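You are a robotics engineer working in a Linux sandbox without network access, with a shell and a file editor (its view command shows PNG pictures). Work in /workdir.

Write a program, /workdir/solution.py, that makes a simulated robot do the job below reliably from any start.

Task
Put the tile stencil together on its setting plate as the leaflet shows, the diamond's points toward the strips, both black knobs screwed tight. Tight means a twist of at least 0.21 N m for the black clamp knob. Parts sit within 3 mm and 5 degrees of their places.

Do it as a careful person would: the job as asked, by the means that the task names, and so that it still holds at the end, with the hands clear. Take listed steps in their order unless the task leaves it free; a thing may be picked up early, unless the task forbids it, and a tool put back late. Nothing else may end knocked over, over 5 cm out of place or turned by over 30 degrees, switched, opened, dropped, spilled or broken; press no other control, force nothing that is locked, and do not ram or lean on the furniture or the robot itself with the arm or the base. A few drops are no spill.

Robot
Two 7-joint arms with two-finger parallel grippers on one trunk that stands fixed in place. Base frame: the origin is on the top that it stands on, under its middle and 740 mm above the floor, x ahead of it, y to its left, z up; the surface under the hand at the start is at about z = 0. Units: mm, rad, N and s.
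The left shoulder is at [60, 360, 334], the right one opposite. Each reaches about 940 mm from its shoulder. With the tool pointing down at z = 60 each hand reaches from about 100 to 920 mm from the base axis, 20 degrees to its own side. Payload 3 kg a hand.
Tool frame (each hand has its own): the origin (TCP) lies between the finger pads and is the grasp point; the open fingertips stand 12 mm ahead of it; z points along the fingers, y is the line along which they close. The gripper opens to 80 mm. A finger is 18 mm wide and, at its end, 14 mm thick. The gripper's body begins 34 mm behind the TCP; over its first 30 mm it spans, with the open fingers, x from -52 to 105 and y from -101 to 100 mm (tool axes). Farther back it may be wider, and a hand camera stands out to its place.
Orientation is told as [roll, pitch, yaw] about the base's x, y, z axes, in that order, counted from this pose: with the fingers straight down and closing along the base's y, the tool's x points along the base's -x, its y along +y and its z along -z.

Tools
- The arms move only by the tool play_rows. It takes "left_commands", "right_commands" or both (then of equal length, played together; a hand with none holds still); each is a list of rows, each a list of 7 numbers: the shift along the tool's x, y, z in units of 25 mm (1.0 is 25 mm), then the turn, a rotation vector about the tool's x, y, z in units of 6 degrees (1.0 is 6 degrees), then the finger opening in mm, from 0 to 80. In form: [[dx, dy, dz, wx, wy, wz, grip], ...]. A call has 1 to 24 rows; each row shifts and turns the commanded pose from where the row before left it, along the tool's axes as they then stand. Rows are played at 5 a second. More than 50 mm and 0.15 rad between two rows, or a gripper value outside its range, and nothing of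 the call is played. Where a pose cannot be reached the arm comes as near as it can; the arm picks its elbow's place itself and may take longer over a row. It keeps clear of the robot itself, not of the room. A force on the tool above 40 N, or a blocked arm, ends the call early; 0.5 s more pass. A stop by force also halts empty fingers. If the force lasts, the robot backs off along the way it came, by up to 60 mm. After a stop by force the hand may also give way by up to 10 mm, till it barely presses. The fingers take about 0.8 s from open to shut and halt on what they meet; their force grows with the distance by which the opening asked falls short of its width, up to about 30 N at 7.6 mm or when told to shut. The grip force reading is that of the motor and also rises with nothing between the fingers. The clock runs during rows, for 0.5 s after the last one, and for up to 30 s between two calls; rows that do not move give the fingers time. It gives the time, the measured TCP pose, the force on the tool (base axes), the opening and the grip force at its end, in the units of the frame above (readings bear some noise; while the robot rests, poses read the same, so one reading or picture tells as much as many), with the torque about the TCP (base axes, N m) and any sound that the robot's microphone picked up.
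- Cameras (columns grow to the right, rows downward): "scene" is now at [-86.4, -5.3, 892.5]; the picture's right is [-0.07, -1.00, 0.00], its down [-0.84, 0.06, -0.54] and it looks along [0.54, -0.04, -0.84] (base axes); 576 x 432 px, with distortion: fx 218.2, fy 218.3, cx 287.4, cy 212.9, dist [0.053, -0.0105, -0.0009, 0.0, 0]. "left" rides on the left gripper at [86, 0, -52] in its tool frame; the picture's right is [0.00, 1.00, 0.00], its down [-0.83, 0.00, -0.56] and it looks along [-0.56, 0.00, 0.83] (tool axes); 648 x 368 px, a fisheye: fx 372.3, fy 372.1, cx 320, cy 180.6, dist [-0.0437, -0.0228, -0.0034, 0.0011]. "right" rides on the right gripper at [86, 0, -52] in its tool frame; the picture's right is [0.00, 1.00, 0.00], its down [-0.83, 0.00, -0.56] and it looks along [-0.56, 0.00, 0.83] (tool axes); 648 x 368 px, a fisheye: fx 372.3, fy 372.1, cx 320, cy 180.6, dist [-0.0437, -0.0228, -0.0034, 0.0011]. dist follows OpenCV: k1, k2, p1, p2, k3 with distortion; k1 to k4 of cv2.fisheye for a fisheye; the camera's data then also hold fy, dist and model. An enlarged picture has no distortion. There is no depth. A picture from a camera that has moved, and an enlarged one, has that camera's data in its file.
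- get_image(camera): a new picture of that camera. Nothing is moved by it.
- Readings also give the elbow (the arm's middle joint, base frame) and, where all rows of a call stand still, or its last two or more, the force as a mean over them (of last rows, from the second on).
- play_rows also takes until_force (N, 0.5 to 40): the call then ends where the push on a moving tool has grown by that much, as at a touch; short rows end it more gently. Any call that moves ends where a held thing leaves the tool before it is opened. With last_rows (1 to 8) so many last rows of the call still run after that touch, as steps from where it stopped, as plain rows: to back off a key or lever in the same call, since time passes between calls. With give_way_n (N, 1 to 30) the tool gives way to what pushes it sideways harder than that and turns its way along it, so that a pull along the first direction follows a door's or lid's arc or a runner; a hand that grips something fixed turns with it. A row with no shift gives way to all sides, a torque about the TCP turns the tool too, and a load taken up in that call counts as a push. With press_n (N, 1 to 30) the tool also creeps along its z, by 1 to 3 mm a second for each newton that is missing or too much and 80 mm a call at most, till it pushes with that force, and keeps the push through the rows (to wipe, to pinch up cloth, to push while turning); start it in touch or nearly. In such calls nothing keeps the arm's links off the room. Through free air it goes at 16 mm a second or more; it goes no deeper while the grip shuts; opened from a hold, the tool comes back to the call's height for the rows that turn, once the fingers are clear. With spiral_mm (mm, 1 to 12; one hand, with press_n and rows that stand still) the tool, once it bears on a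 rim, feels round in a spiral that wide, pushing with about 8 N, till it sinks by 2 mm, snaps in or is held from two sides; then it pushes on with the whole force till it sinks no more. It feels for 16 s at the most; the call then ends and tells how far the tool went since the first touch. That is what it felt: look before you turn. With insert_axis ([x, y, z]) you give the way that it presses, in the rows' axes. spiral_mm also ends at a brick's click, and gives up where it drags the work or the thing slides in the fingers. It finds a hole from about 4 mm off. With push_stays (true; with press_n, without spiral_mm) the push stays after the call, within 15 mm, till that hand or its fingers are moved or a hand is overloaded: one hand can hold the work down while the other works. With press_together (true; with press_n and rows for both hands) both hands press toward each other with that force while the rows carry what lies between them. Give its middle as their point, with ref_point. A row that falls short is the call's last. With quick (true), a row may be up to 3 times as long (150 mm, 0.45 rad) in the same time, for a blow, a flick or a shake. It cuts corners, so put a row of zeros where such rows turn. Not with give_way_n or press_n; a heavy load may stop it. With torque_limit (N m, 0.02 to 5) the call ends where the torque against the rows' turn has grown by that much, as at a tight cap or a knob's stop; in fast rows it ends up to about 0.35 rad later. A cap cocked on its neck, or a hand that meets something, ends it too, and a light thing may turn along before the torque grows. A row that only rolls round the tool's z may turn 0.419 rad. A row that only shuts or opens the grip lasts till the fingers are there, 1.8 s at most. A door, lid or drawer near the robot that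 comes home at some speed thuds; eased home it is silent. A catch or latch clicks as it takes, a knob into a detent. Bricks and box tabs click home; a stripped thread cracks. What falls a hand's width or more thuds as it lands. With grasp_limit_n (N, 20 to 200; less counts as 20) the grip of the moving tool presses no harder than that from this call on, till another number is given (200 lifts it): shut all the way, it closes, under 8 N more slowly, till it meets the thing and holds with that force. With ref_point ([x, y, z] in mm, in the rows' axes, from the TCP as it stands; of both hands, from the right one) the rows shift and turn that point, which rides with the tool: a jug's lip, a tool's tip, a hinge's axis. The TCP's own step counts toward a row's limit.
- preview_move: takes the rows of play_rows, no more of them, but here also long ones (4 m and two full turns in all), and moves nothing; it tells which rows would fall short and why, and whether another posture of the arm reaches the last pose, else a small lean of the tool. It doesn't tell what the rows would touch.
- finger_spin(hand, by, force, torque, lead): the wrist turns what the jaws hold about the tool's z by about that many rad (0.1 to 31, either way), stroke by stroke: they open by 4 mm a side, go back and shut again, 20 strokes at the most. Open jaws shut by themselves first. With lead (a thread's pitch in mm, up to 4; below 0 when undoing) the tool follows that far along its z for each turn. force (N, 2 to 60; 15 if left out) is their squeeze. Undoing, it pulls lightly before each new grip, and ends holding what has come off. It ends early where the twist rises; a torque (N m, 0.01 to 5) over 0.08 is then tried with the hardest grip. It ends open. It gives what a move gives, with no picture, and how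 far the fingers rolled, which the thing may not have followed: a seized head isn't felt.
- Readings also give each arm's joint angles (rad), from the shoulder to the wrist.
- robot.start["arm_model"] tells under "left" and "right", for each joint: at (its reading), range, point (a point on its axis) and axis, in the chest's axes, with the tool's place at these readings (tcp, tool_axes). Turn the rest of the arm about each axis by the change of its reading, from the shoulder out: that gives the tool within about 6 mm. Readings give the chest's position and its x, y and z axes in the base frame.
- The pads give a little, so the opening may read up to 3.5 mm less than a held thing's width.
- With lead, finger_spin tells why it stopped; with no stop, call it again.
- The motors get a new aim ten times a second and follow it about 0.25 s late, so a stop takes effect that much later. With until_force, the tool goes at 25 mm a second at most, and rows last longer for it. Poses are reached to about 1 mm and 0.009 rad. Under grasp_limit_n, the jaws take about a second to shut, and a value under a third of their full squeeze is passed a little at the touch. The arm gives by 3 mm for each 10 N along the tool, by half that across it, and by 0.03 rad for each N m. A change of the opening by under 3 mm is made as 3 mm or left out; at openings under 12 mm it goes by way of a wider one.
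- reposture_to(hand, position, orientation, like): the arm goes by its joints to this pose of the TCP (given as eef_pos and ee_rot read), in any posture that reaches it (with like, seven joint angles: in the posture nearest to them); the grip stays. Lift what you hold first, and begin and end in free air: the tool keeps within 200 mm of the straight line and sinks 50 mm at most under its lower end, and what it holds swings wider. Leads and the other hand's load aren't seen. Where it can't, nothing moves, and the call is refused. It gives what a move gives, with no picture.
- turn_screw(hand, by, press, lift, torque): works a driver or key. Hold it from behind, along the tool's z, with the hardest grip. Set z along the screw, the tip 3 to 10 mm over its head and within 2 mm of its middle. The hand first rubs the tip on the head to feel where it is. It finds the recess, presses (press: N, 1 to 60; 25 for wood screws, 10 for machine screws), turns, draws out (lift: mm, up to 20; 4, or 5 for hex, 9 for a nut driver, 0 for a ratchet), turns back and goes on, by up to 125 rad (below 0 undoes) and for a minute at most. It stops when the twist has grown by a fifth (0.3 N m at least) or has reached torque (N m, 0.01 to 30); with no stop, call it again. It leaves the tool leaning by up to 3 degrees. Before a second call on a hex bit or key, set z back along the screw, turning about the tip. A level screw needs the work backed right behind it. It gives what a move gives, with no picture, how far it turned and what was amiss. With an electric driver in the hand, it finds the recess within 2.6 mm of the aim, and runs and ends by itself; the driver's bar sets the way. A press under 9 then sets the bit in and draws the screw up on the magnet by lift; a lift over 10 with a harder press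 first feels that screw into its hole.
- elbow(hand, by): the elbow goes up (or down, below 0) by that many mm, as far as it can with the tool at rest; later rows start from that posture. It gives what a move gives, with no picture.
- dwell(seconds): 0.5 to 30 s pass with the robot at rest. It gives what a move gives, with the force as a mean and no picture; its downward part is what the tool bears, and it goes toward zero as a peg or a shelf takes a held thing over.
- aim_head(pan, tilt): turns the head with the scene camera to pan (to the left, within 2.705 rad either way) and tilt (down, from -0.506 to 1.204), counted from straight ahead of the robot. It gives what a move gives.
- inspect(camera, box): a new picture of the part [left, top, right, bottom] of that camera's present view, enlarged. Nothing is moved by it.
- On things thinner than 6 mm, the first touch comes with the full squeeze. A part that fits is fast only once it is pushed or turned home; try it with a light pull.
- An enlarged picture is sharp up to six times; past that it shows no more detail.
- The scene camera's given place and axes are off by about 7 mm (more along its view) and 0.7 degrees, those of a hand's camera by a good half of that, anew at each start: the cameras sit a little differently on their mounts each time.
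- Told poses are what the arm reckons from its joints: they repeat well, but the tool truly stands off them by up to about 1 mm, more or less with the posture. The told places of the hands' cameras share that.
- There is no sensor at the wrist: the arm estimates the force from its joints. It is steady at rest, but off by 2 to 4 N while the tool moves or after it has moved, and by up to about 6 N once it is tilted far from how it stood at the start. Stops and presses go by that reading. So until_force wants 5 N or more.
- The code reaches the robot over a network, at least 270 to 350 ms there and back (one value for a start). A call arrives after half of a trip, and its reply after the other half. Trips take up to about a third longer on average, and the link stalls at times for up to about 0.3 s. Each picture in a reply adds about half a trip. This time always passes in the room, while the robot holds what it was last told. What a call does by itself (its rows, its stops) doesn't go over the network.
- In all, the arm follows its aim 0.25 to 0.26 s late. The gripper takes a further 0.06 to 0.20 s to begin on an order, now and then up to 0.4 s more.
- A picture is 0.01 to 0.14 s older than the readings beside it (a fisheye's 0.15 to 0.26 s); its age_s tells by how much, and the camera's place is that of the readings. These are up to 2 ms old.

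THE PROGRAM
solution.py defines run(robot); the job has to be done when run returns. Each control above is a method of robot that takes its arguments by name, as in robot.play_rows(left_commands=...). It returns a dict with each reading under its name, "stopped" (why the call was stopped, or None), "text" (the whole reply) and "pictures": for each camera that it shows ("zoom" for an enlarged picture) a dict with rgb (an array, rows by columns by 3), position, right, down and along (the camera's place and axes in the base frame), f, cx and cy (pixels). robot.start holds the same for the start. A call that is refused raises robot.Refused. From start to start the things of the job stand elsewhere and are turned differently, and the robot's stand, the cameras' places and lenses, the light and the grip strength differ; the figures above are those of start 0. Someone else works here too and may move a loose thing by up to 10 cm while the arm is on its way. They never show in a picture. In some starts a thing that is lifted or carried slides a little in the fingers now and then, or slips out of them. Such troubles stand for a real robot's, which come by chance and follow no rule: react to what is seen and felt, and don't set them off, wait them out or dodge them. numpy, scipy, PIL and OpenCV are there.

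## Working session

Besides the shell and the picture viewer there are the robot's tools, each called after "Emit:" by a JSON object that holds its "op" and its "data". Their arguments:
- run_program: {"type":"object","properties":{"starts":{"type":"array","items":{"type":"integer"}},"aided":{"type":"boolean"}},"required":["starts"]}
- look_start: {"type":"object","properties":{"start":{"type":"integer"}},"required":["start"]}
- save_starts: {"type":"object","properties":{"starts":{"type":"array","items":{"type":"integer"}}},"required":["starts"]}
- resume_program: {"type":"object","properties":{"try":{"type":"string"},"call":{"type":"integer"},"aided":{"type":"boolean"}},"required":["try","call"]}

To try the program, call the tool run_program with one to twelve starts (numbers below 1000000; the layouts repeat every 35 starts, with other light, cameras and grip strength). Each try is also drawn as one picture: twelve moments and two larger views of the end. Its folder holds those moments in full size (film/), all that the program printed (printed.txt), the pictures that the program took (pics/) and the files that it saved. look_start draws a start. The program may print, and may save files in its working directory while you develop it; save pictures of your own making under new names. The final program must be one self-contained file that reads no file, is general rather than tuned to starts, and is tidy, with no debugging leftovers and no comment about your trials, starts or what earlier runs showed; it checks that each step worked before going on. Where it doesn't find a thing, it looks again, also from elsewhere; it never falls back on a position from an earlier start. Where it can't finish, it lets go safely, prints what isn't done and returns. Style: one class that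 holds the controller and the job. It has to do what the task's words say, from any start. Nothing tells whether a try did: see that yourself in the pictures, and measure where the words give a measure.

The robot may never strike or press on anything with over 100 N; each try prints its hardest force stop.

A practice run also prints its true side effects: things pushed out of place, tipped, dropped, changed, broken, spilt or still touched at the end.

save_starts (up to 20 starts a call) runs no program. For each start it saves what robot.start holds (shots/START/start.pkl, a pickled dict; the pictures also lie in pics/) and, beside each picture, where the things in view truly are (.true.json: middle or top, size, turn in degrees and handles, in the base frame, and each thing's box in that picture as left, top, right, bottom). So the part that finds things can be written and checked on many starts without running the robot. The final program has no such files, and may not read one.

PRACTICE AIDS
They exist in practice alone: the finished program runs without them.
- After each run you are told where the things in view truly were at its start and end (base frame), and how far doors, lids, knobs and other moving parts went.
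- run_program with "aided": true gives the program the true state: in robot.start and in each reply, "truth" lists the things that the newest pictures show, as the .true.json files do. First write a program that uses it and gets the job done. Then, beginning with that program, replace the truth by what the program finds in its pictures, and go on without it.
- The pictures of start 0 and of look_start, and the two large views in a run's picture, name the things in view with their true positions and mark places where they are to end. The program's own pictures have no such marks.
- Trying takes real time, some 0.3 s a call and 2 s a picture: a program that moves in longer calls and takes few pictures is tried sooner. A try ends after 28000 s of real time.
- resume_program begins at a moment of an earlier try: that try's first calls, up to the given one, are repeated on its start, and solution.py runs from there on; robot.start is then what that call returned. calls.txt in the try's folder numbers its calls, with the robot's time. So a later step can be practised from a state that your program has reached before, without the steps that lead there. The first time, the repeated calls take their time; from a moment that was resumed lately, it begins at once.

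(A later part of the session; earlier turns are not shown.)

```bash
cd /workdir; cat src/80_job.py
```

```text
    # ------------------------------------------------------------ taking and putting down

    def examine(self, kind, seat):
        """Picks the loose part that is easiest to take, and measures it and its neighbours from close by."""
        things = [t for t in self.loose(kind) if self.on_plate(t)] or self.loose(kind)
        for _ in range(3):
            plan = next(self.plans(things, seat), Record(thing=things[-1], hand=None, tool=None))
            thing, things = plan.thing, [plan.thing]
            view, expected = self.view_of(thing, plan.hand, plan.tool), centre_of(thing)
            self.locate(thing, view)
            if norm(centre_of(thing) - expected) < 25:
                break
        for other in self.resting(thing):
            near = norm(centre_of(other) - centre_of(thing)) < 90 + other.model.radius
            if near and other.kind in PARTS and 'strip' not in other.kind and not other.seat:
                self.observe(other, view)
        return thing

    def approach(self, thing, seat):
        """Brings a hand before a part and returns the plan for taking it, or None."""
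        for count, plan in zip(range(24), self.plans([thing], seat)):
            if count % 8 == 5:
                self.park(plan.hand)   # it comes back in its usual posture
            self.tried.append((plan.hand, plan.tool))
            self.arms[plan.hand].grip = width_in(thing.kind, plan.grasp) + STRADDLE
            if self.travel(plan.hand, backed(plan.tool, RUN_UP), [plan.tool, backed(raised(plan.tool, 20), 35)]):
                return plan
        return None

    def drag_clear(self, thing, seat):
        """Slides a part that the fingers cannot get round, with their tips on its top, to where they can."""
        points, centre = apply(thing.pose, thing.model.skin), centre_of(thing)
        top = np.r_[centre[:2], points[norm(points - centre, axis=1) < 25, 2].max()]
        for shift in self.slides(thing, seat):
            for hand, quarter, lean in itertools.product(self.hands_for(top), (1, 3, 0, 2), (0, -0.4, 0.4)):
                tool = backed(tool_at(top, yaw_of(thing.pose) + quarter * np.pi / 2, lean), FINGERTIP)
                cost = sum(self.tool_cost(hand, raised(t, 3), 0, self.resting(thing)) for t in (tool, shift @ tool))
                self.arms[hand].grip = 0.0
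                if cost < np.inf and self.travel(hand, raised(tool, 25), [tool, shift @ tool]):
                    self.feel(hand, raised(tool, -8), 6.0)
                    self.play(hand, [shift @ self.arms[hand].at], stride=5, press_n=8)
                    self.arms[hand].at, thing.pose = self.told_pose(hand), shift @ thing.pose
                    return self.move(hand, [raised(self.arms[hand].at, 45)], stride=12)
        raise RuntimeError(f'found no way to take the {thing.kind}')

    def skim(self, hand):
        """Brings the fingertips, which are nearly down, to just over the ground."""
        arm = self.arms[hand]
        if self.play(hand, [raised(arm.at, -7)], stride=1.5, until_force=6.0):
            return
        self.move(hand, [raised(arm.at, 0.5)], rest=2)

    def shut_on(self, hand, thing, grasp):
        if not EMPTY < self.set_grip(hand, 0.0) < width_in(thing.kind, grasp) + 3.5:
            raise RuntimeError(f'the fingers missed the {thing.kind}')
        self.arms[hand].load, self.arms[hand].hold = thing, inv(grasp)

    def is_holding(self, hand):
        return bool(self.arms[hand].load) and self.state[hand + '_opening'] > EMPTY

    def take(self, plan):
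        hand, arm, thing = plan.hand, self.arms[plan.hand], plan.thing
        self.move(hand, [backed(plan.tool, 30)], stride=15, rest=1)
        if self.feel(hand, plan.tool) > 3:
            raise RuntimeError(f'the fingers met something on the way to the {thing.kind}')
        if by_edges(thing.kind, plan.grasp):
            self.skim(hand)
        self.shut_on(hand, thing, inv(thing.pose) @ arm.at)
        gauged = 'strip' not in thing.kind or can_seat(thing.kind, plan.grasp)
        if gauged and 'strip' in thing.kind:
            self.gauge_strip(hand)
        things = self.resting()
        height = next((h for h in (14, 24, 34) if load_gap(thing.model, raised(thing.pose, h), things) > 4), 44)
        lifted = raised(arm.at, height)
        self.move(hand, stops_along(arm.at, [lifted], 5)[1:] + [backed(lifted, 35)], stride=12, rest=2)
        if gauged:
            self.measure_hold(hand, self.look(hand))

    def fit_strip(self, view):
        """Fits a held strip, which the hand's own camera sees edge-on: only its end tells where it is."""
        arm = self.arms[view.hand]
        place = view.tool @ arm.first_hold
        sigma = covariance(place, (0.6, 0.5, 0.1, 0.008, 0.001, 0.008))
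        return measure(arm.load.model, place, view, obstacles(self.resting()), 1.5, sigma)

    def gauge_strip(self, hand):
        """Measures how a strip sits in the fingers while it still stands, so that its height is known."""
        arm, view = self.arms[hand], self.look(hand)
        centre = arm.load.model.centre
        change = offset(arm.hold, inv(view.tool) @ arm.load.pose, centre) * (1, 0, 1, 0, 1, 0)
        arm.first_hold = nudged(arm.hold, change, apply(arm.hold, centre))
        arm.hold = arm.first_hold = inv(view.tool) @ self.fit_strip(view).pose

    def measure_hold(self, hand, view):
        """Measures how the part sits in the fingers."""
        arm, thing = self.arms[hand], self.arms[hand].load
        if not self.is_holding(hand):
            raise RuntimeError(f'the {thing.kind} slipped out of the fingers')
        place = view.tool @ arm.hold
        if 'strip' in thing.kind:
            found = self.fit_strip(view)
        else:
            others = obstacles(self.resting())
            sigma = covariance(view.tool, (4, 1.5, 4, 0.03, 0.2, 0.05))
            found = measure(thing.model, place, view, others, 3, sigma, 0.1)
            for x, z, angle in itertools.product((0, -6, 6), (0, 6), (0, -0.1, 0.1, -0.25, 0.25, -0.5, 0.5)):
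                if found.score < 0.55:
                    slid = view.tool @ pose((x, 0, z), turn(Y * angle)) @ arm.hold
                    other = measure(thing.model, slid, view, others, 4, sigma, 0.1)
                    found = other if other.score > found.score + 0.05 else found
        if found.score < 0.3:
            raise RuntimeError(f'the {thing.kind} is not seen in the fingers')
        spin = yaw_of(inv(place) @ found.pose) if thing.kind in ('ring', 'knob') else 0.0
        thing.pose = found.pose @ flat(0, 0, 0, -spin)
        arm.hold = inv(view.tool) @ thing.pose

    def withdraw(self, hand, opening):
        """Opens the fingers no wider than needed and draws the hand back."""
        tool = self.arms[hand].at
        self.set_grip(hand, min(80.0, opening))
        self.move(hand, stops_along(tool, [backed(tool, 24)], 8)[1:] + [backed(tool, 55)], stride=16)

    def let_go(self, hand):
        arm, thing = self.arms[hand], self.arms[hand].load
        thing.pose = canonical(thing.kind, arm.at @ arm.hold)
        arm.load = None
        self.withdraw(hand, self.state[hand + '_opening'] + 13)

    def put_down(self, hand):
        """Puts the held part down where it can be taken afresh, or else right below the hand."""
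        arm, thing = self.arms[hand], self.arms[hand].load
        tool = self.best_rest(hand, thing, inv(arm.hold), {})[1]
        if tool is None or not self.travel(hand, raised(tool, 25), [tool]):
            tool = raised(arm.at, -self.over_ground(apply(arm.at @ arm.hold, thing.model.corners)).min())
        self.feel(hand, raised(tool, -5), 6.0)
        self.let_go(hand)

    def hand_over(self, giver):
        """Passes a strip that is held by its edges to the other hand, which takes it by its faces."""
        taker, side = ('right', -1) if giver == 'left' else ('left', 1)
        thing, held = self.arms[giver].load, inv(self.arms[giver].hold)
        grasp = tool_at((-55 * np.sign(held[0, 3]), 0, HEIGHT), np.pi * (held[0, 3] < 0))
        slant = pose(rotation=turn(-X * side * np.pi / 4)) @ flat(0, 0, 0, np.pi * (held[1, 2] * side < 0))
        spots = itertools.product((370, 430), (0, -90), (130, 180, 230), np.radians(range(-120, 121, 15)))
        places, things = [flat(*spot) @ slant for spot in spots], self.resting()
        costs = [self.tool_cost(taker, p @ grasp, 40, things) + self.tool_cost(giver, p @ held, 40, things)
                 + (p[1, 3] + p[2, 3] + side * (p @ (held - grasp))[1] @ (0, 0, -200, 1)) / 100 for p in places]
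        for choice in np.argsort(costs)[:6]:
            tool = places[choice] @ grasp
            if self.travel(giver, places[choice] @ held):
                self.arms[taker].grip = 40.0
                if self.travel(taker, backed(tool, RUN_UP), [tool]):
                    break
        else:
            raise RuntimeError(f'found no way to hand the {thing.kind} over')
        self.feel(taker, tool)
        self.shut_on(taker, thing, grasp)
        self.arms[giver].load = None
        self.withdraw(giver, HEIGHT + 25)
        return taker

    # ------------------------------------------------------------ seating

    def measure_base(self, base, view):
        """Measures the plate, or the frame on it; tells whether it is where it was thought to be."""
        others = obstacles(t for t in self.things if t is not base)
        found = measure(base.model, base.pose, view, others, 3, (3, 3, 0.5, 0.003, 0.003, 0.03))
        there = found.met > 0.42 and found.count > 50
        if there:
            self.shift_assembly(base, found.pose)
        return there

    def line_up(self, hand, local):
        """Brings the held part just over its seat by sight; tells whether hold and seat stayed as planned."""
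        arm = self.arms[hand]
        thing, planned = arm.load, arm.hold
        base, entry = self.base_for(thing.kind), PARTS[thing.kind].entry
        for glance in range(6):
            view = self.look(hand)
            self.measure_hold(hand, view)
            if not self.measure_base(base, view):
                self.move(hand, [raised(arm.at, 110)], stride=20, rest=2)
                self.refind_plate(self.look(hand))
                return False
            if not alike(planned, arm.hold, 3, 0.06):
                return False
            misses = corner_misses(thing.model, thing.pose, base.pose @ local)
            if np.abs(misses[:, :2]).max() < 0.4 + 0.08 * glance and misses[:, 2].max() < entry + 5:
                break
            tool = base.pose @ local @ inv(arm.hold)
            detour = [raised(arm.at, 3)] if misses[:, 2].min() < entry + 5 else []
            self.move(hand, detour + [raised(tool, entry + 6), raised(tool, entry + 2.5)], stride=8, rest=2)
        return True

    def skirt(self, hand, goal):
        """Carries a small part round the frame to the side of its seat, so that it cannot fall into a wrong cell."""
        arm, frame = self.arms[hand], self.thing('frame').pose
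        start, end = (complex(*(inv(frame) @ tool @ arm.hold)[:2, 3]) for tool in (arm.at, goal))
        corner = max((1 + 1j, 1 - 1j, -1 + 1j, -1 - 1j), key=lambda corner: (corner / start).real)
        sweep = np.angle((end if abs(end) > 20 else corner) / start)
        for bearing in np.linspace(sweep, 0, 1 + round(abs(sweep) / 0.8))[::-1]:
            spot = 140 * np.exp(1j * bearing) * start / abs(start) - end
            self.travel(hand, pose(frame[:3, :2] @ (spot.real, spot.imag)) @ goal)

    def feel_round(self, hand, goal):
        """Lets the held part feel for its hole; returns how far over the goal the tool is then."""
        arm = self.arms[hand]
        self.play(hand, [], rest=5, press_n=9, spiral_mm=3, insert_axis=(-arm.at[2, :3]).tolist())
        arm.at = self.told_pose(hand)
        return arm.at[2, 3] - goal[2, 3]

    def insert(self, hand, seat):
        """Lowers the held part into a seat; tells whether that can be done as it is held."""
        arm = self.arms[hand]
        thing, part, base = arm.load, PARTS[arm.load.kind], self.base_for(arm.load.kind)
        for attempt in range(4):
            _, local, release = self.best_seating(hand, thing, inv(arm.hold), seat, {})
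            if local is None:
                return False
            tool = base.pose @ local @ inv(arm.hold)
            if thing.model.radius < 30 and not self.on_plate(thing):
                self.skirt(hand, raised(tool, part.entry + 20))
            if not self.travel(hand, raised(tool, part.entry + 20), [raised(tool, release)]):
                return False
            if not self.line_up(hand, local):
                continue
            tool = base.pose @ local @ inv(arm.hold)
            short = self.feel(hand, raised(tool, release))
            if short > part.slack and attempt and self.is_holding(hand):
                short = self.feel_round(hand, raised(tool, release))
            if not self.is_holding(hand):
                raise RuntimeError(f'the {thing.kind} slipped out of the fingers')
            if short < part.slack:
                return True
            self.move(hand, [raised(arm.at, tool[2, 3] + part.entry + 8 - arm.at[2, 3])], stride=5)
        raise RuntimeError(f'the {thing.kind} would not go in')

    def screw(self, hand, knob):
        """Turns the knob between the fingers until it is tight."""
        arm = self.arms[hand]
        arm.load = None
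        for _ in range(5):
            self.state = self.robot.finger_spin(hand=hand, by=31, force=20, torque=TWIST, lead=1.0)
            arm.at, arm.grip = self.told_pose(hand), self.state[hand + '_opening']
            if self.state['stopped']:
                break
        knob.tight = 'rose to the torque' in str(self.state['stopped'])
        self.withdraw(hand, PARTS['knob'].width + 13)

    def reach_over(self, hand, thing, tools, opening, height):
        """Brings the hand over the first of the poses that it can come down to, and returns that pose."""
        self.arms[hand].grip = opening
        for tool in tools:
            if self.tool_cost(hand, raised(tool, height), opening, self.resting(thing)) < np.inf:
                if self.travel(hand, raised(tool, height + 25), [tool]):
                    return tool
        raise RuntimeError(f'found no way to the {thing.kind} in its seat')

    def tighten(self, knob, home):
        """Takes a knob that sits on its stud, and screws it down."""
        hand = min(self.hands_for(home[:3, 3]), key=lambda hand: self.cramp(hand, home))
        height = np.clip(knob.pose[2, 3] - home[2, 3], 0, PARTS['knob'].slack)
        tools = [tool_at(home[:3, 3] + Z * (KNOB_TOP + height), yaw) for yaw in np.radians(ROUND)]
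        tools.sort(key=lambda tool: apart(tool, self.arms[hand].at)[1])
        self.feel(hand, self.reach_over(hand, knob, tools, PARTS['knob'].width + STRADDLE, 0))
        self.screw(hand, knob)

    def press_home(self, hand, thing, home):
        """Presses a part down with the fingertips, and turns the diamond true; tells whether they got down."""
        part, top = PARTS[thing.kind], thing.model.corners[:, 2].max()
        twist = yaw_of(inv(home) @ thing.pose) if thing.kind == 'diamond' else 0.0
        across, opening = (90, 60.0) if 'strip' in thing.kind else (0, part.width - 22.0)
        slope = inv(home)[:2, :3] @ thing.pose[:3, 2]
        yaws = sorted(np.radians(part.yaws) + np.radians(across), key=lambda yaw: -abs(slope @ turn(Z * yaw)[:2, 1]))
        tools = [home @ tool_at(Z * (top + FINGERTIP), yaw + twist) for yaw in yaws]
        tool = self.reach_over(hand, thing, tools, opening, 4)
        short = self.feel(hand, raised(tool, -3), 12.0) - 3
        if abs(twist) > 0.03:
            self.play(hand, [self.arms[hand].at @ flat(0, 0, 0, twist)], press_n=8)
        self.arms[hand].at = self.told_pose(hand)
        self.move(hand, [raised(self.arms[hand].at, 30)], stride=10)
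        return short < 1.8

    def home_of(self, thing, seat):
        """Of a seat's equivalent poses, the one that is nearest to the part's."""
        return min((self.base_for(thing.kind).pose @ local for local in seat), key=lambda p: apart(p, thing.pose)[1])

    def measure_in_seat(self, thing, seat, view):
        """Measures a part that should be in a seat: whether it is there, its height over it and its turn."""
        self.measure_base(self.base_for(thing.kind), view)
        home = self.home_of(thing, seat)
        others = obstacles(self.resting(thing))
        sigma = covariance(home, (0.8, 0.6, 4, 0.005 if 'strip' in thing.kind else 0.05, 0.05, 0.1))
        starts = [home, home @ flat(0, 0, 0, yaw_of(inv(home) @ thing.pose))]
        for height, pitch in itertools.product((4, 8, 13), (0, 1, -1) if thing.model.radius > 50 else (0,)):
            starts.append(home @ pose(Z * height, turn(Y * pitch * height / 80)))
        fits = [measure(thing.model, start, view, others, 3, sigma) for start in starts]
        best = max(fits, key=lambda found: found.score * (1.15 if found is fits[0] else 1))
        there = best.score > 0.35
        return Record(there=there, pose=best.pose, home=home, share=best.share,
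                      height=corner_misses(thing.model, best.pose, home)[:, 2].max(),
                      twist=abs(yaw_of(inv(home) @ best.pose)) * (thing.kind == 'diamond'))

    def confirm(self, thing, seat, hand=None, tool=None):
        """Checks that a part is down in a seat, and presses or screws it home where it is not."""
        thing.seat, pressed = None, False
        for attempt in range(4):
            view = self.view_of(thing, hand, tool)
            seen = self.measure_in_seat(thing, seat, view)
            if not seen.there:
                break
            thing.pose = seen.pose
            down = seen.height < (3.5 if pressed else 2.0)
            if down and seen.twist < 0.05 and (thing.tight or thing.kind != 'knob'):
                thing.pose, thing.seat = seen.pose if thing.kind == 'frame' else seen.home, seat
                break
            if attempt == 3 or thing.kind == 'frame' or (attempt and not pressed and thing.kind != 'knob'):
                break
            if thing.kind == 'knob':
                self.tighten(thing, seen.home)
            else:
                pressed = self.press_home(view.hand, thing, seen.home)
        return thing.seat is not None

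    def review(self):
        """Looks over all that sits in the frame, and sees to any part that has come up again."""
        view = self.gaze(centre_of(self.thing('frame')))
        parts = [t for t in self.things if t.seat and t.kind != 'frame']
        for thing, seen in [(t, self.measure_in_seat(t, t.seat, view)) for t in parts if view]:
            if not seen.there or seen.height > 2.5 or seen.twist > 0.06:
                self.confirm(thing, thing.seat)

    # ------------------------------------------------------------ the job

    def install(self, kind, seat):
        """One try at filling a seat. A part that cannot be seated as it is held is put down to be taken afresh."""
        fallen, self.fallen = self.fallen, None
        if fallen and not self.attempt(lambda: self.locate(fallen, self.view_of(fallen))):
            self.survey()
        if self.is_missing(kind):
            self.search(kind)
        thing = self.examine(kind, seat)
        for other in self.open_seats(kind):
            if alike(self.home_of(thing, other), thing.pose, 10, 0.8) and self.confirm(thing, other):
                return
        plan = self.approach(thing, seat)
        if plan is None:
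            return self.drag_clear(thing, seat)
        hand = plan.hand
        self.take(plan)
        if 'strip' in kind and self.state[hand + '_opening'] > HEIGHT - 2 and abs(plan.grasp[0, 3]) > 25:
            return self.put_down(self.hand_over(hand))
        if not self.insert(hand, seat):
            return self.put_down(hand)
        tool = self.arms[hand].at
        if kind == 'knob':
            thing.pose = self.home_of(thing, seat)
            self.screw(hand, thing)
        else:
            self.let_go(hand)
        if not self.confirm(thing, seat, hand, tool):
            raise RuntimeError(f'the {kind} did not go home')

    def free_hand(self, hand):
        """Puts down what a hand still holds, and draws it back from the work."""
        arm = self.arms[hand]
        if self.is_holding(hand):
            self.play(hand, [raised(arm.at, 25)], stride=6)
            return self.put_down(hand)
        if arm.load:
            self.fallen, arm.load = arm.load, None
            self.fallen.pose = arm.at @ arm.hold
            floor = (PLATE_TOP + HEIGHT) * (self.on_plate(self.fallen) and self.fallen.kind != 'frame')
            height = self.over_ground(apply(self.fallen.pose, self.fallen.model.corners)).min()
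            self.fallen.pose = raised(self.fallen.pose, floor - height)
        if not arm.parked and arm.at[2, 3] < 110:
            opening = self.state[hand + '_opening']
            self.withdraw(hand, opening + 13 * (opening > arm.grip + 1))

    def attempt(self, action, *arguments):
        """Carries out an action; tells whether it went without a setback. After one, the hands are freed."""
        try:
            action(*arguments)
            return True
        except (RuntimeError, ValueError, self.robot.Refused) as setback:
            print(f'Setback: {setback}')
        for hand in HANDS * 2 if action != self.free_hand else ():
            self.attempt(self.free_hand, hand)
        return False

    def next_step(self):
        return next(((kind, seat) for kind in PARTS for seat in self.open_seats(kind)), None)

    def assemble(self):
        """Works through the leaflet until all is done or one kind of part has had its tries."""
        tries = {kind: 12 + 4 * len(part.seats) for kind, part in PARTS.items()}
        setbacks, reviewed = 0, False
        while self.next_step():
            kind, seat = self.next_step()
            if kind == 'handle' and not reviewed:
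                reviewed = True
                self.attempt(self.review)
                continue
            if not tries[kind]:
                return
            tries[kind] -= 1
            setbacks = 0 if self.attempt(self.install, kind, seat) else setbacks + 1
            if setbacks and setbacks % 2 == 0 and not self.fallen:
                self.attempt(self.survey)

    def run(self):
        if any(self.attempt(self.find_bench) for _ in range(4)):
            self.assemble()
        for hand in HANDS:
            self.attempt(self.park, hand)
        for kind in PARTS:
            if self.open_seats(kind):
                print(f'Not done: {len(self.open_seats(kind))} x {kind}')


def run(robot):
    StencilJob(robot).run()
```

```bash
cd /workdir; cat src/10_geom.py src/20_models.py src/30_vision.py
```

```text
"""Assembles the tile stencil on its setting plate.

Parts are found by colour and shape, and measured by fitting the edges of their
models to the pictures. Lengths are in mm, angles in rad, poses are 4 x 4 matrices.
"""
import heapq
import itertools
from types import SimpleNamespace as Record

import cv2
import numpy as np
from scipy.optimize import least_squares
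from scipy.spatial import cKDTree
from scipy.spatial.transform import Rotation

# ---------------------------------------------------------------- poses

X, Y, Z = np.eye(3)
TOOL_DOWN = np.diag([-1.0, 1.0, -1.0])
inv = np.linalg.inv
norm = np.linalg.norm


def turn(vector):
    return cv2.Rodrigues(np.asarray(vector, float))[0]


def turn_of(rotation):
    return Rotation.from_matrix(rotation[:3, :3]).as_rotvec()


def pose(place=(0, 0, 0), rotation=None):
    result = np.eye(4)
    result[:3, 3] = place
    if rotation is not None:
        result[:3, :3] = rotation
    return result


def flat(x, y, z, yaw=0.0):
    return pose((x, y, z), turn(Z * yaw))


def apply(transform, points):
    return np.asarray(points) @ transform[:3, :3].T + transform[:3, 3]


def unit(vectors):
    return vectors / np.maximum(norm(vectors, axis=-1, keepdims=True), 1e-9)


def yaw_of(transform):
    return np.arctan2(transform[1, 0], transform[0, 0])


def tilt_of(transform):
    return np.arccos(np.clip(transform[2, 2], -1, 1))


def nudged(transform, step, centre):
    """Shifts a pose by step[:3] and turns it by step[3:] about a centre, in base axes."""
    rotation = turn(step[3:])
    return pose(centre + step[:3] - rotation @ centre, rotation) @ transform


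def offset(a, b, point):
    """The shift of a point of the body, and the body's turn, from pose a to pose b."""
    return np.r_[apply(b, point) - apply(a, point), turn_of(b @ inv(a))]


def apart(a, b):
    """The distance and the angle between two poses."""
    change = inv(a) @ b
    return norm(change[:3, 3]), norm(turn_of(change))


def alike(a, b, distance, angle):
    return max(np.divide(apart(a, b), (distance, angle))) < 1


def raised(transform, height):
    return pose(Z * height) @ transform


def covariance(axes, spreads):
    """Three spreads of place and three of turn along the axes of a pose, as a covariance in base axes."""
    both = np.kron(np.eye(2), axes[:3, :3])
    return both @ np.diag(np.square(spreads)) @ both.T


def blend(a, b, share):
    rotation = a[:3, :3] @ turn(turn_of(inv(a) @ b) * share)
    return pose(a[:3, 3] + share * (b[:3, 3] - a[:3, 3]), rotation)


# ---------------------------------------------------------------- shapes

def prism(outline, low, high, place=np.eye(4)):
    """The faces of an outline drawn out along z."""
    outline = np.array(outline, float)
    if cv2.contourArea(outline.astype(np.float32), True) < 0:
        outline = outline[::-1]
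    bottom, top = (np.c_[outline, np.full(len(outline), z)] for z in (low, high))
    sides = [np.array([bottom[i - 1], bottom[i], top[i], top[i - 1]]) for i in range(len(outline))]
    return [apply(place, face) for face in [bottom[::-1], top] + sides]


def block(xs, ys, zs):
    return prism([(xs[0], ys[0]), (xs[1], ys[0]), (xs[1], ys[1]), (xs[0], ys[1])], *zs)


def wall(outline, near, far, yaw=0.0):
    """An upright outline in x and z that fills y from near to far, then turned about z."""
    return prism(outline, -far, -near, flat(0, 0, 0, yaw) @ pose(rotation=turn(X * np.pi / 2)))


def lathe(profile, sides, x=0.0, phase=0.0):
    """The faces of an anticlockwise outline in radius and height, swept round z."""
    angles = phase + np.arange(sides) * 2 * np.pi / sides
    rims = [np.c_[x + r * np.cos(angles), r * np.sin(angles), np.full(sides, z)] for r, z in profile]
    faces = []
    for k, i in itertools.product(range(len(rims)), range(sides)):
        faces.append(np.array([rims[k - 1][i - 1], rims[k - 1][i], rims[k][i], rims[k][i - 1]]))
    return faces


def triangles_of(face, normal):
    """Cuts a flat polygon into triangles by clipping its ears."""
    corners, result = list(face), []
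    while len(corners) > 3:
        for i in range(len(corners)):
            ear = np.array([corners[i - 2], corners[i - 1], corners[i]])
            inward = np.cross(normal, np.roll(ear, -1, 0) - ear)
            depth = np.array(corners) @ inward.T - (inward * ear).sum(1)
            covered = (depth > -1e-6).all(1) & ((np.abs(depth) < 1e-6).sum(1) < 2)
            if inward[0] @ (ear[2] - ear[0]) > 1e-6 and not covered.any():
                break
        result.append(ear)
        del corners[i - 1]
    return result + [np.array(corners)]


def mesh(*pieces, spacing=2.0, least=1):
    """Triangles, edge samples and surface samples of (colour, faces) pieces."""
    triangles, colours, edges = [], [], []
    for colour, faces in pieces:
        sides = {}
        for face in faces:
            face = face[norm(face - np.roll(face, 1, 0), axis=1) > 1e-6]
            if len(face) < 3:
                continue
            normal = unit(np.cross(face, np.roll(face, -1, 0)).sum(0))
            cut = triangles_of(face, normal)
            triangles += cut
            colours += [colour] * len(cut)
            for a, b in zip(face, np.roll(face, -1, 0)):
                sides.setdefault(tuple(sorted((tuple(a.round(3)), tuple(b.round(3))))), []).append(normal)
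        for ends, normals in sides.items():
            a, b = np.array(ends)
            bend = normals[0] @ normals[-1]
            if bend < 0.9999:
                count = max(least, round(norm(b - a) / spacing))
                edges += [np.r_[a + (b - a) * (i + 0.5) / count, unit(b - a), normals[0], normals[-1], bend < 0.8]
                          for i in range(count)]
    triangles, edges = np.array(triangles), np.array(edges)
    across = np.cross(triangles[:, 1] - triangles[:, 0], triangles[:, 2] - triangles[:, 0])
    area = np.cumsum(norm(across, axis=1)) / 2
    count = int(area[-1] / (1.5 * spacing) ** 2)
    owner = np.searchsorted(area, (np.arange(count) + 0.5) * area[-1] / count)
    u, v = np.sqrt(np.arange(count) * 0.7548777 % 1), np.arange(count) * 0.5698403 % 1
    skin = np.einsum('nk,nkd->nd', np.c_[1 - u, u * (1 - v), u * v], triangles[owner])
    corners = np.unique(triangles.reshape(-1, 3).round(3), axis=0)
    centre = (corners.min(0) + corners.max(0)) / 2
    return Record(triangles=triangles, edge=edges[:, :3], tangent=edges[:, 3:6],
                  flanks=edges[:, 6:12].reshape(-1, 2, 3), sharp=edges[:, 12] > 0, skin=skin,
                  skin_normal=unit(across)[owner], skin_colour=np.array(colours)[owner],
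                  cloud=np.r_[skin, edges[:, :3]], corners=corners, centre=centre,
                  radius=norm(corners - centre, axis=1).max())


# ---------------------------------------------------------------- the kit

HEIGHT = 22.0        # of the frame, the strips, the rings and the diamond
PLATE_TOP = 6.0
STRIP_AT = 24.0      # from the stencil's middle to a strip
CELL_AT = 48.25      # from the stencil's middle to a corner cell
STUD_AT = 88.0
STUD_TOP = 38.0
BAR = 4.0            # thickness of the handle's bar
KNOB_TOP = 19.0
BOARD_TOP = 12.0
OVERTURNED = pose(Z * HEIGHT, turn(X * np.pi))


def notches(level, floor):
    """The outline of two chamfered notches in an edge at z = level, from -x to +x."""
    lead = level + 1.25 * np.sign(floor - level)
    shape = [(-3.1, level), (-1.9, lead), (-1.9, floor), (1.9, floor), (1.9, lead), (3.1, level)]
    return [(x + side * STRIP_AT, z) for side in (-1, 1) for x, z in shape]


def strip_faces(tab, lower, upper):
    end = [(69.3, 0), (70.5, 1.2), (70.5, tab), (75, tab), (75, HEIGHT)]
    return wall(lower + end + upper[::-1] + [(-x, z) for x, z in end[::-1]], -1.5, 1.5)


def frame_pieces():
    pieces = []
    for side in (0, np.pi):
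        for yaw, half, floor in ((side, 75, 14.7), (side + np.pi / 2, 71, 6.7)):
            outline = [(half, HEIGHT), (half, 0), (-half, 0), (-half, HEIGHT)] + notches(HEIGHT, floor)
            pieces.append(('brass', wall(outline, 71, 75, yaw)))
        sign = np.cos(side)
        pieces.append(('brass', block((75 * sign, 98 * sign), (-9.9, 9.9), (15.5, HEIGHT))))
        stud = [(0, HEIGHT), (3, HEIGHT), (3, STUD_TOP - 1.5), (2, STUD_TOP), (0, STUD_TOP)]
        pieces.append(('white', lathe(stud, 16, STUD_AT * sign)))
    return pieces


def plate_pieces():
    pieces = [('white', block((-105, 105), (-105, 105), (0, PLATE_TOP)))]
    lug = [(76, PLATE_TOP), (87, PLATE_TOP), (87, 14), (78.2, 14), (76, 11.5)]
    for quarter, at in itertools.product(range(4), (-56.1, 56.1)):
        pieces.append(('white', wall(lug, at - 9, at + 9, quarter * np.pi / 2)))
    return pieces


def handle_pieces():
    pieces = [('brass', block((-98, 98), (-9.85, 9.85), (0.2, BAR)))]
    grip = [(0, BAR), (9, BAR), (9, 16), (14, 24.5), (14, 45), (10, 50), (0, 50)]
    pieces.append(('brass', lathe(grip, 20)))
    hole = [(0, BAR - 0.1), (3.6, BAR - 0.1), (3.6, BAR + 0.01), (0, BAR + 0.01)]
    return pieces + [('black', lathe(hole, 16, x)) for x in (-STUD_AT, STUD_AT)]


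def tube(outer, inner, low, high, sides, phase=0.0):
    return lathe([(inner, low), (outer, low), (outer, high), (inner, high)], sides, phase=phase)


MODELS = {
    'board': mesh(('board', block((-165, 165), (-420, 420), (0, BOARD_TOP))), spacing=5.0),
    'leaflet': mesh(('white', wall([(0, 0), (1, 0), (154, 265), (153, 265)], -210, 210)), spacing=5.0),
    'holder': mesh(*[('brass', block((x - 8, x + 8), (y - 3, y + 3), (0, 7))) for x in (-50, 50) for y in (-5, 5)]),
    'plate': mesh(*plate_pieces()),
    'frame': mesh(*frame_pieces()),
    'brass strip': mesh(('brass', strip_faces(7.0, [], notches(HEIGHT, 10.7))), spacing=2.0, least=4),
    'copper strip': mesh(('copper', strip_faces(15.0, notches(0, 11.3), [])), spacing=2.0, least=4),
    'ring': mesh(('brass', tube(22, 19.35, 0, HEIGHT, 32)), spacing=1.5),
    'diamond': mesh(('copper', tube(15.5 * 2 ** 0.5, 12.55 * 2 ** 0.5, 0, HEIGHT, 4, np.pi / 4)), spacing=1.5),
    'handle': mesh(*handle_pieces(), spacing=1.5),
    'knob': mesh(('black', tube(14, 3.4, 8, KNOB_TOP, 12)), ('brass', tube(8, 3.4, 0, 8, 16)), spacing=1.0),
}


# ---------------------------------------------------------------- pictures

def make_view(picture, camera, blockers=()):
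    """A picture with the pose of its camera and the triangles that block its sight."""
    rgb = picture['rgb'].astype(np.float32)
    corner = 1.0 if picture.get('model') == 'fisheye' else 0.5
    return Record(rgb=cv2.GaussianBlur(rgb, (0, 0), 0.7), camera=camera, eye=camera[:3, 3],
                  focal=np.array([picture['f'], picture.get('fy', picture['f'])]),
                  middle=np.array([picture['cx'], picture['cy']]) - corner, size=np.array(rgb.shape[1::-1]),
                  lens=picture.get('model'), dist=picture.get('dist'), blockers=list(blockers), colours=None)


def camera_of(picture):
    axes = np.c_[picture['right'], picture['down'], picture['along']]
    return pose(picture['position'], Rotation.from_matrix(axes).as_matrix())


def stitched(pictures):
    """Joins enlarged pictures of one camera at rest, evening out their exposure."""
    focal = np.mean([p['f'] for p in pictures])
    spans = [(np.array([(0, 0), p['rgb'].shape[1::-1]]) - (p['cx'], p['cy'])) * focal / p['f'] for p in pictures]
    low, high = np.min(spans, (0, 1)), np.max(spans, (0, 1))
    size = tuple((high - low).astype(int))
    total = np.zeros((*size[::-1], 4), np.float32)
    for picture, span in zip(pictures, spans):
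        scale = focal / picture['f']
        warp = np.c_[np.eye(2) * scale, span[0] - low + (scale - 1) / 2]
        layer = np.dstack([picture['rgb'], np.ones(picture['rgb'].shape[:2])]).astype(np.float32)
        layer = cv2.warpAffine(layer, warp, size)
        shared = (layer[..., 3] > 0.99) & (total[..., 3] > 0.99)
        if shared.any():
            layer[..., :3] *= np.median((total[shared, :3] / total[shared, 3:] + 1) / (layer[shared, :3] + 1), 0)
        total += layer
    return dict(pictures[0], rgb=total[..., :3] / np.maximum(total[..., 3:], 1e-3), f=focal, cx=-low[0], cy=-low[1])


def project(view, points):
    local = (points - view.eye) @ view.camera[:3, :3]
    plane = local[..., :2] / np.maximum(local[..., 2:], 1.0)
    if view.lens == 'fisheye':
        radius = np.maximum(norm(plane, axis=-1, keepdims=True), 1e-9)
        angle = np.arctan(radius)
        plane = plane * angle * np.polyval([*view.dist[::-1], 1], np.minimum(angle, 1.2) ** 2) / radius
    elif view.lens:
        squared = np.minimum((plane ** 2).sum(-1, keepdims=True), 4.0)
        plane = plane * np.polyval([view.dist[1], view.dist[0], 1], squared)
    return plane * view.focal + view.middle


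def in_picture(view, pixels, margin=3):
    return ((pixels > margin) & (pixels < view.size - 1 - margin)).all(-1)


def sample(image, pixels):
    """Image values at a two-dimensional array of pixel places."""
    return cv2.remap(image, pixels.astype(np.float32), None, cv2.INTER_LINEAR, borderMode=cv2.BORDER_REPLICATE)


def hidden(eye, points, triangles):
    """Which of the points lie behind one of the triangles, seen from the eye."""
    rays = (points - eye).astype(np.float32)
    if not len(rays):
        return np.zeros(0, bool)
    a, b, c = (triangles - eye).astype(np.float32).transpose(1, 0, 2)
    normal = np.cross(b - a, c - a)
    front = (normal * a).sum(1) < 0
    a, b, c, normal = a[front], b[front], c[front], normal[front]
    rays *= 1 - 0.5 / norm(rays, axis=1, keepdims=True)
    hit = rays @ normal.T < (normal * a).sum(1)
    for first, second in ((a, b), (b, c), (c, a)):
        hit &= rays @ np.cross(first, second).T <= 0
    return hit.any(1)


def thinned(items, most):
    return items[np.linspace(0, len(items) - 1, min(most, len(items))).astype(int)]


def seen_edges(view, model, place, others, most=600):
    """The indices of the model's edge samples that the view shows."""
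    points = apply(place, model.edge)
    facing = np.einsum('nkd,nd->nk', model.flanks, (view.eye - points) @ place[:3, :3]) > 0
    keep = np.where(model.sharp, facing.any(1), facing[:, 0] != facing[:, 1])
    chosen = thinned(np.flatnonzero(keep & in_picture(view, project(view, points))), most)
    triangles = np.concatenate([apply(place, model.triangles), *others, *view.blockers])
    return chosen[~hidden(view.eye, points[chosen], triangles)]


def edge_matches(view, model, place, others, reach):
    """For each visible edge sample, the picture's strongest edges within reach (mm) across it."""
    chosen = seen_edges(view, model, place, others)
    if len(chosen) < 8:
        return None
    points = apply(place, model.edge[chosen])
    pixels = project(view, points)
    along = unit(project(view, points + 0.1 * model.tangent[chosen] @ place[:3, :3].T) - pixels)
    across = along[:, ::-1] * (1, -1)
    scale = view.focal[0] / norm(points - view.eye, axis=1)
    half = int(np.clip(2 * reach * np.median(scale), 8, 120))
    line = pixels[:, None] + across[:, None] * (np.arange(-half - 2, half + 3) / 2)[None, :, None]
    profile = sum(sample(view.rgb, line + along[:, None] * shift) for shift in (-1.5, 0, 1.5)) / 3
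    slope = norm(profile[:, 4:] - profile[:, :-4], axis=2)
    left, peak, right = slope[:, :-2], slope[:, 1:-1], slope[:, 2:]
    contrast = peak / (25 + profile[:, 3:-3].mean(2))
    strength = np.where((peak > left) & (peak >= right), contrast ** 2 / (contrast ** 2 + 0.15 ** 2), 0)
    strength *= np.minimum(1, 3 * peak / (peak.max(1, keepdims=True) + 1e-6))
    shift = (np.arange(1 - half, half) + (left - right) / np.minimum(2 * (left + right - 2 * peak), -1e-6)) / 2
    best = np.argsort(-strength, axis=1)[:, :4]
    return Record(view=view, local=model.edge[chosen], across=across, scale=scale,
                  target=(pixels * across).sum(1)[:, None] + np.take_along_axis(shift, best, 1),
                  strength=np.take_along_axis(strength, best, 1))


def fit(model, place, views, others, reach, sigma, prior=None):
    """Moves a model until its edges lie on those of the pictures.

    sigma tells how far it may stand off the prior pose: six spreads in base axes, or their
    covariance. The result holds the pose and the share of edges that were met.
    """
    prior = place if prior is None else prior
    stiffness = inv(sigma if np.ndim(sigma) == 2 else np.diag(np.square(sigma)))
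    result = Record(pose=place, met=0.0, count=0)
    for widths in (reach * np.geomspace(0.6, 0.2, 6), reach * np.geomspace(0.25, 0.03, 7)):
        matches = [m for m in (edge_matches(v, model, place, others, 2 * widths[0]) for v in views) if m]
        if not matches:
            return result
        for width in widths:
            centre = apply(place, model.centre)
            information, pull, met = np.zeros((6, 6)), np.zeros(6), []
            for m in matches:
                points = apply(place, m.local)
                spots = (project(m.view, points + 0.1 * np.eye(4, 3, -1)[:, None]) * m.across).sum(2)
                slope = (spots[1:] - spots[0]).T / 0.1
                jacobian = np.c_[slope, np.cross(points - centre, slope)]
                miss = m.target - spots[0][:, None]
                spread = np.hypot(width * m.scale, 0.6)
                weight = m.strength * np.exp(-0.5 * (miss / spread[:, None]) ** 2)
                weight /= (0.2 + weight.sum(1, keepdims=True)) * 9 * spread[:, None] ** 2
                information += jacobian.T @ (jacobian * weight.sum(1)[:, None])
                pull += jacobian.T @ (weight * miss).sum(1)
                met.append((m.strength * np.exp(-0.5 * (miss / np.hypot(0.2 * m.scale, 0.6)[:, None]) ** 2)).max(1))
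            step = np.linalg.solve(information + stiffness, pull + stiffness @ offset(place, prior, model.centre))
            place = nudged(place, step, centre)
        met = np.concatenate(met)
        result = Record(pose=place, met=met.mean(), count=len(met))
    return result
```

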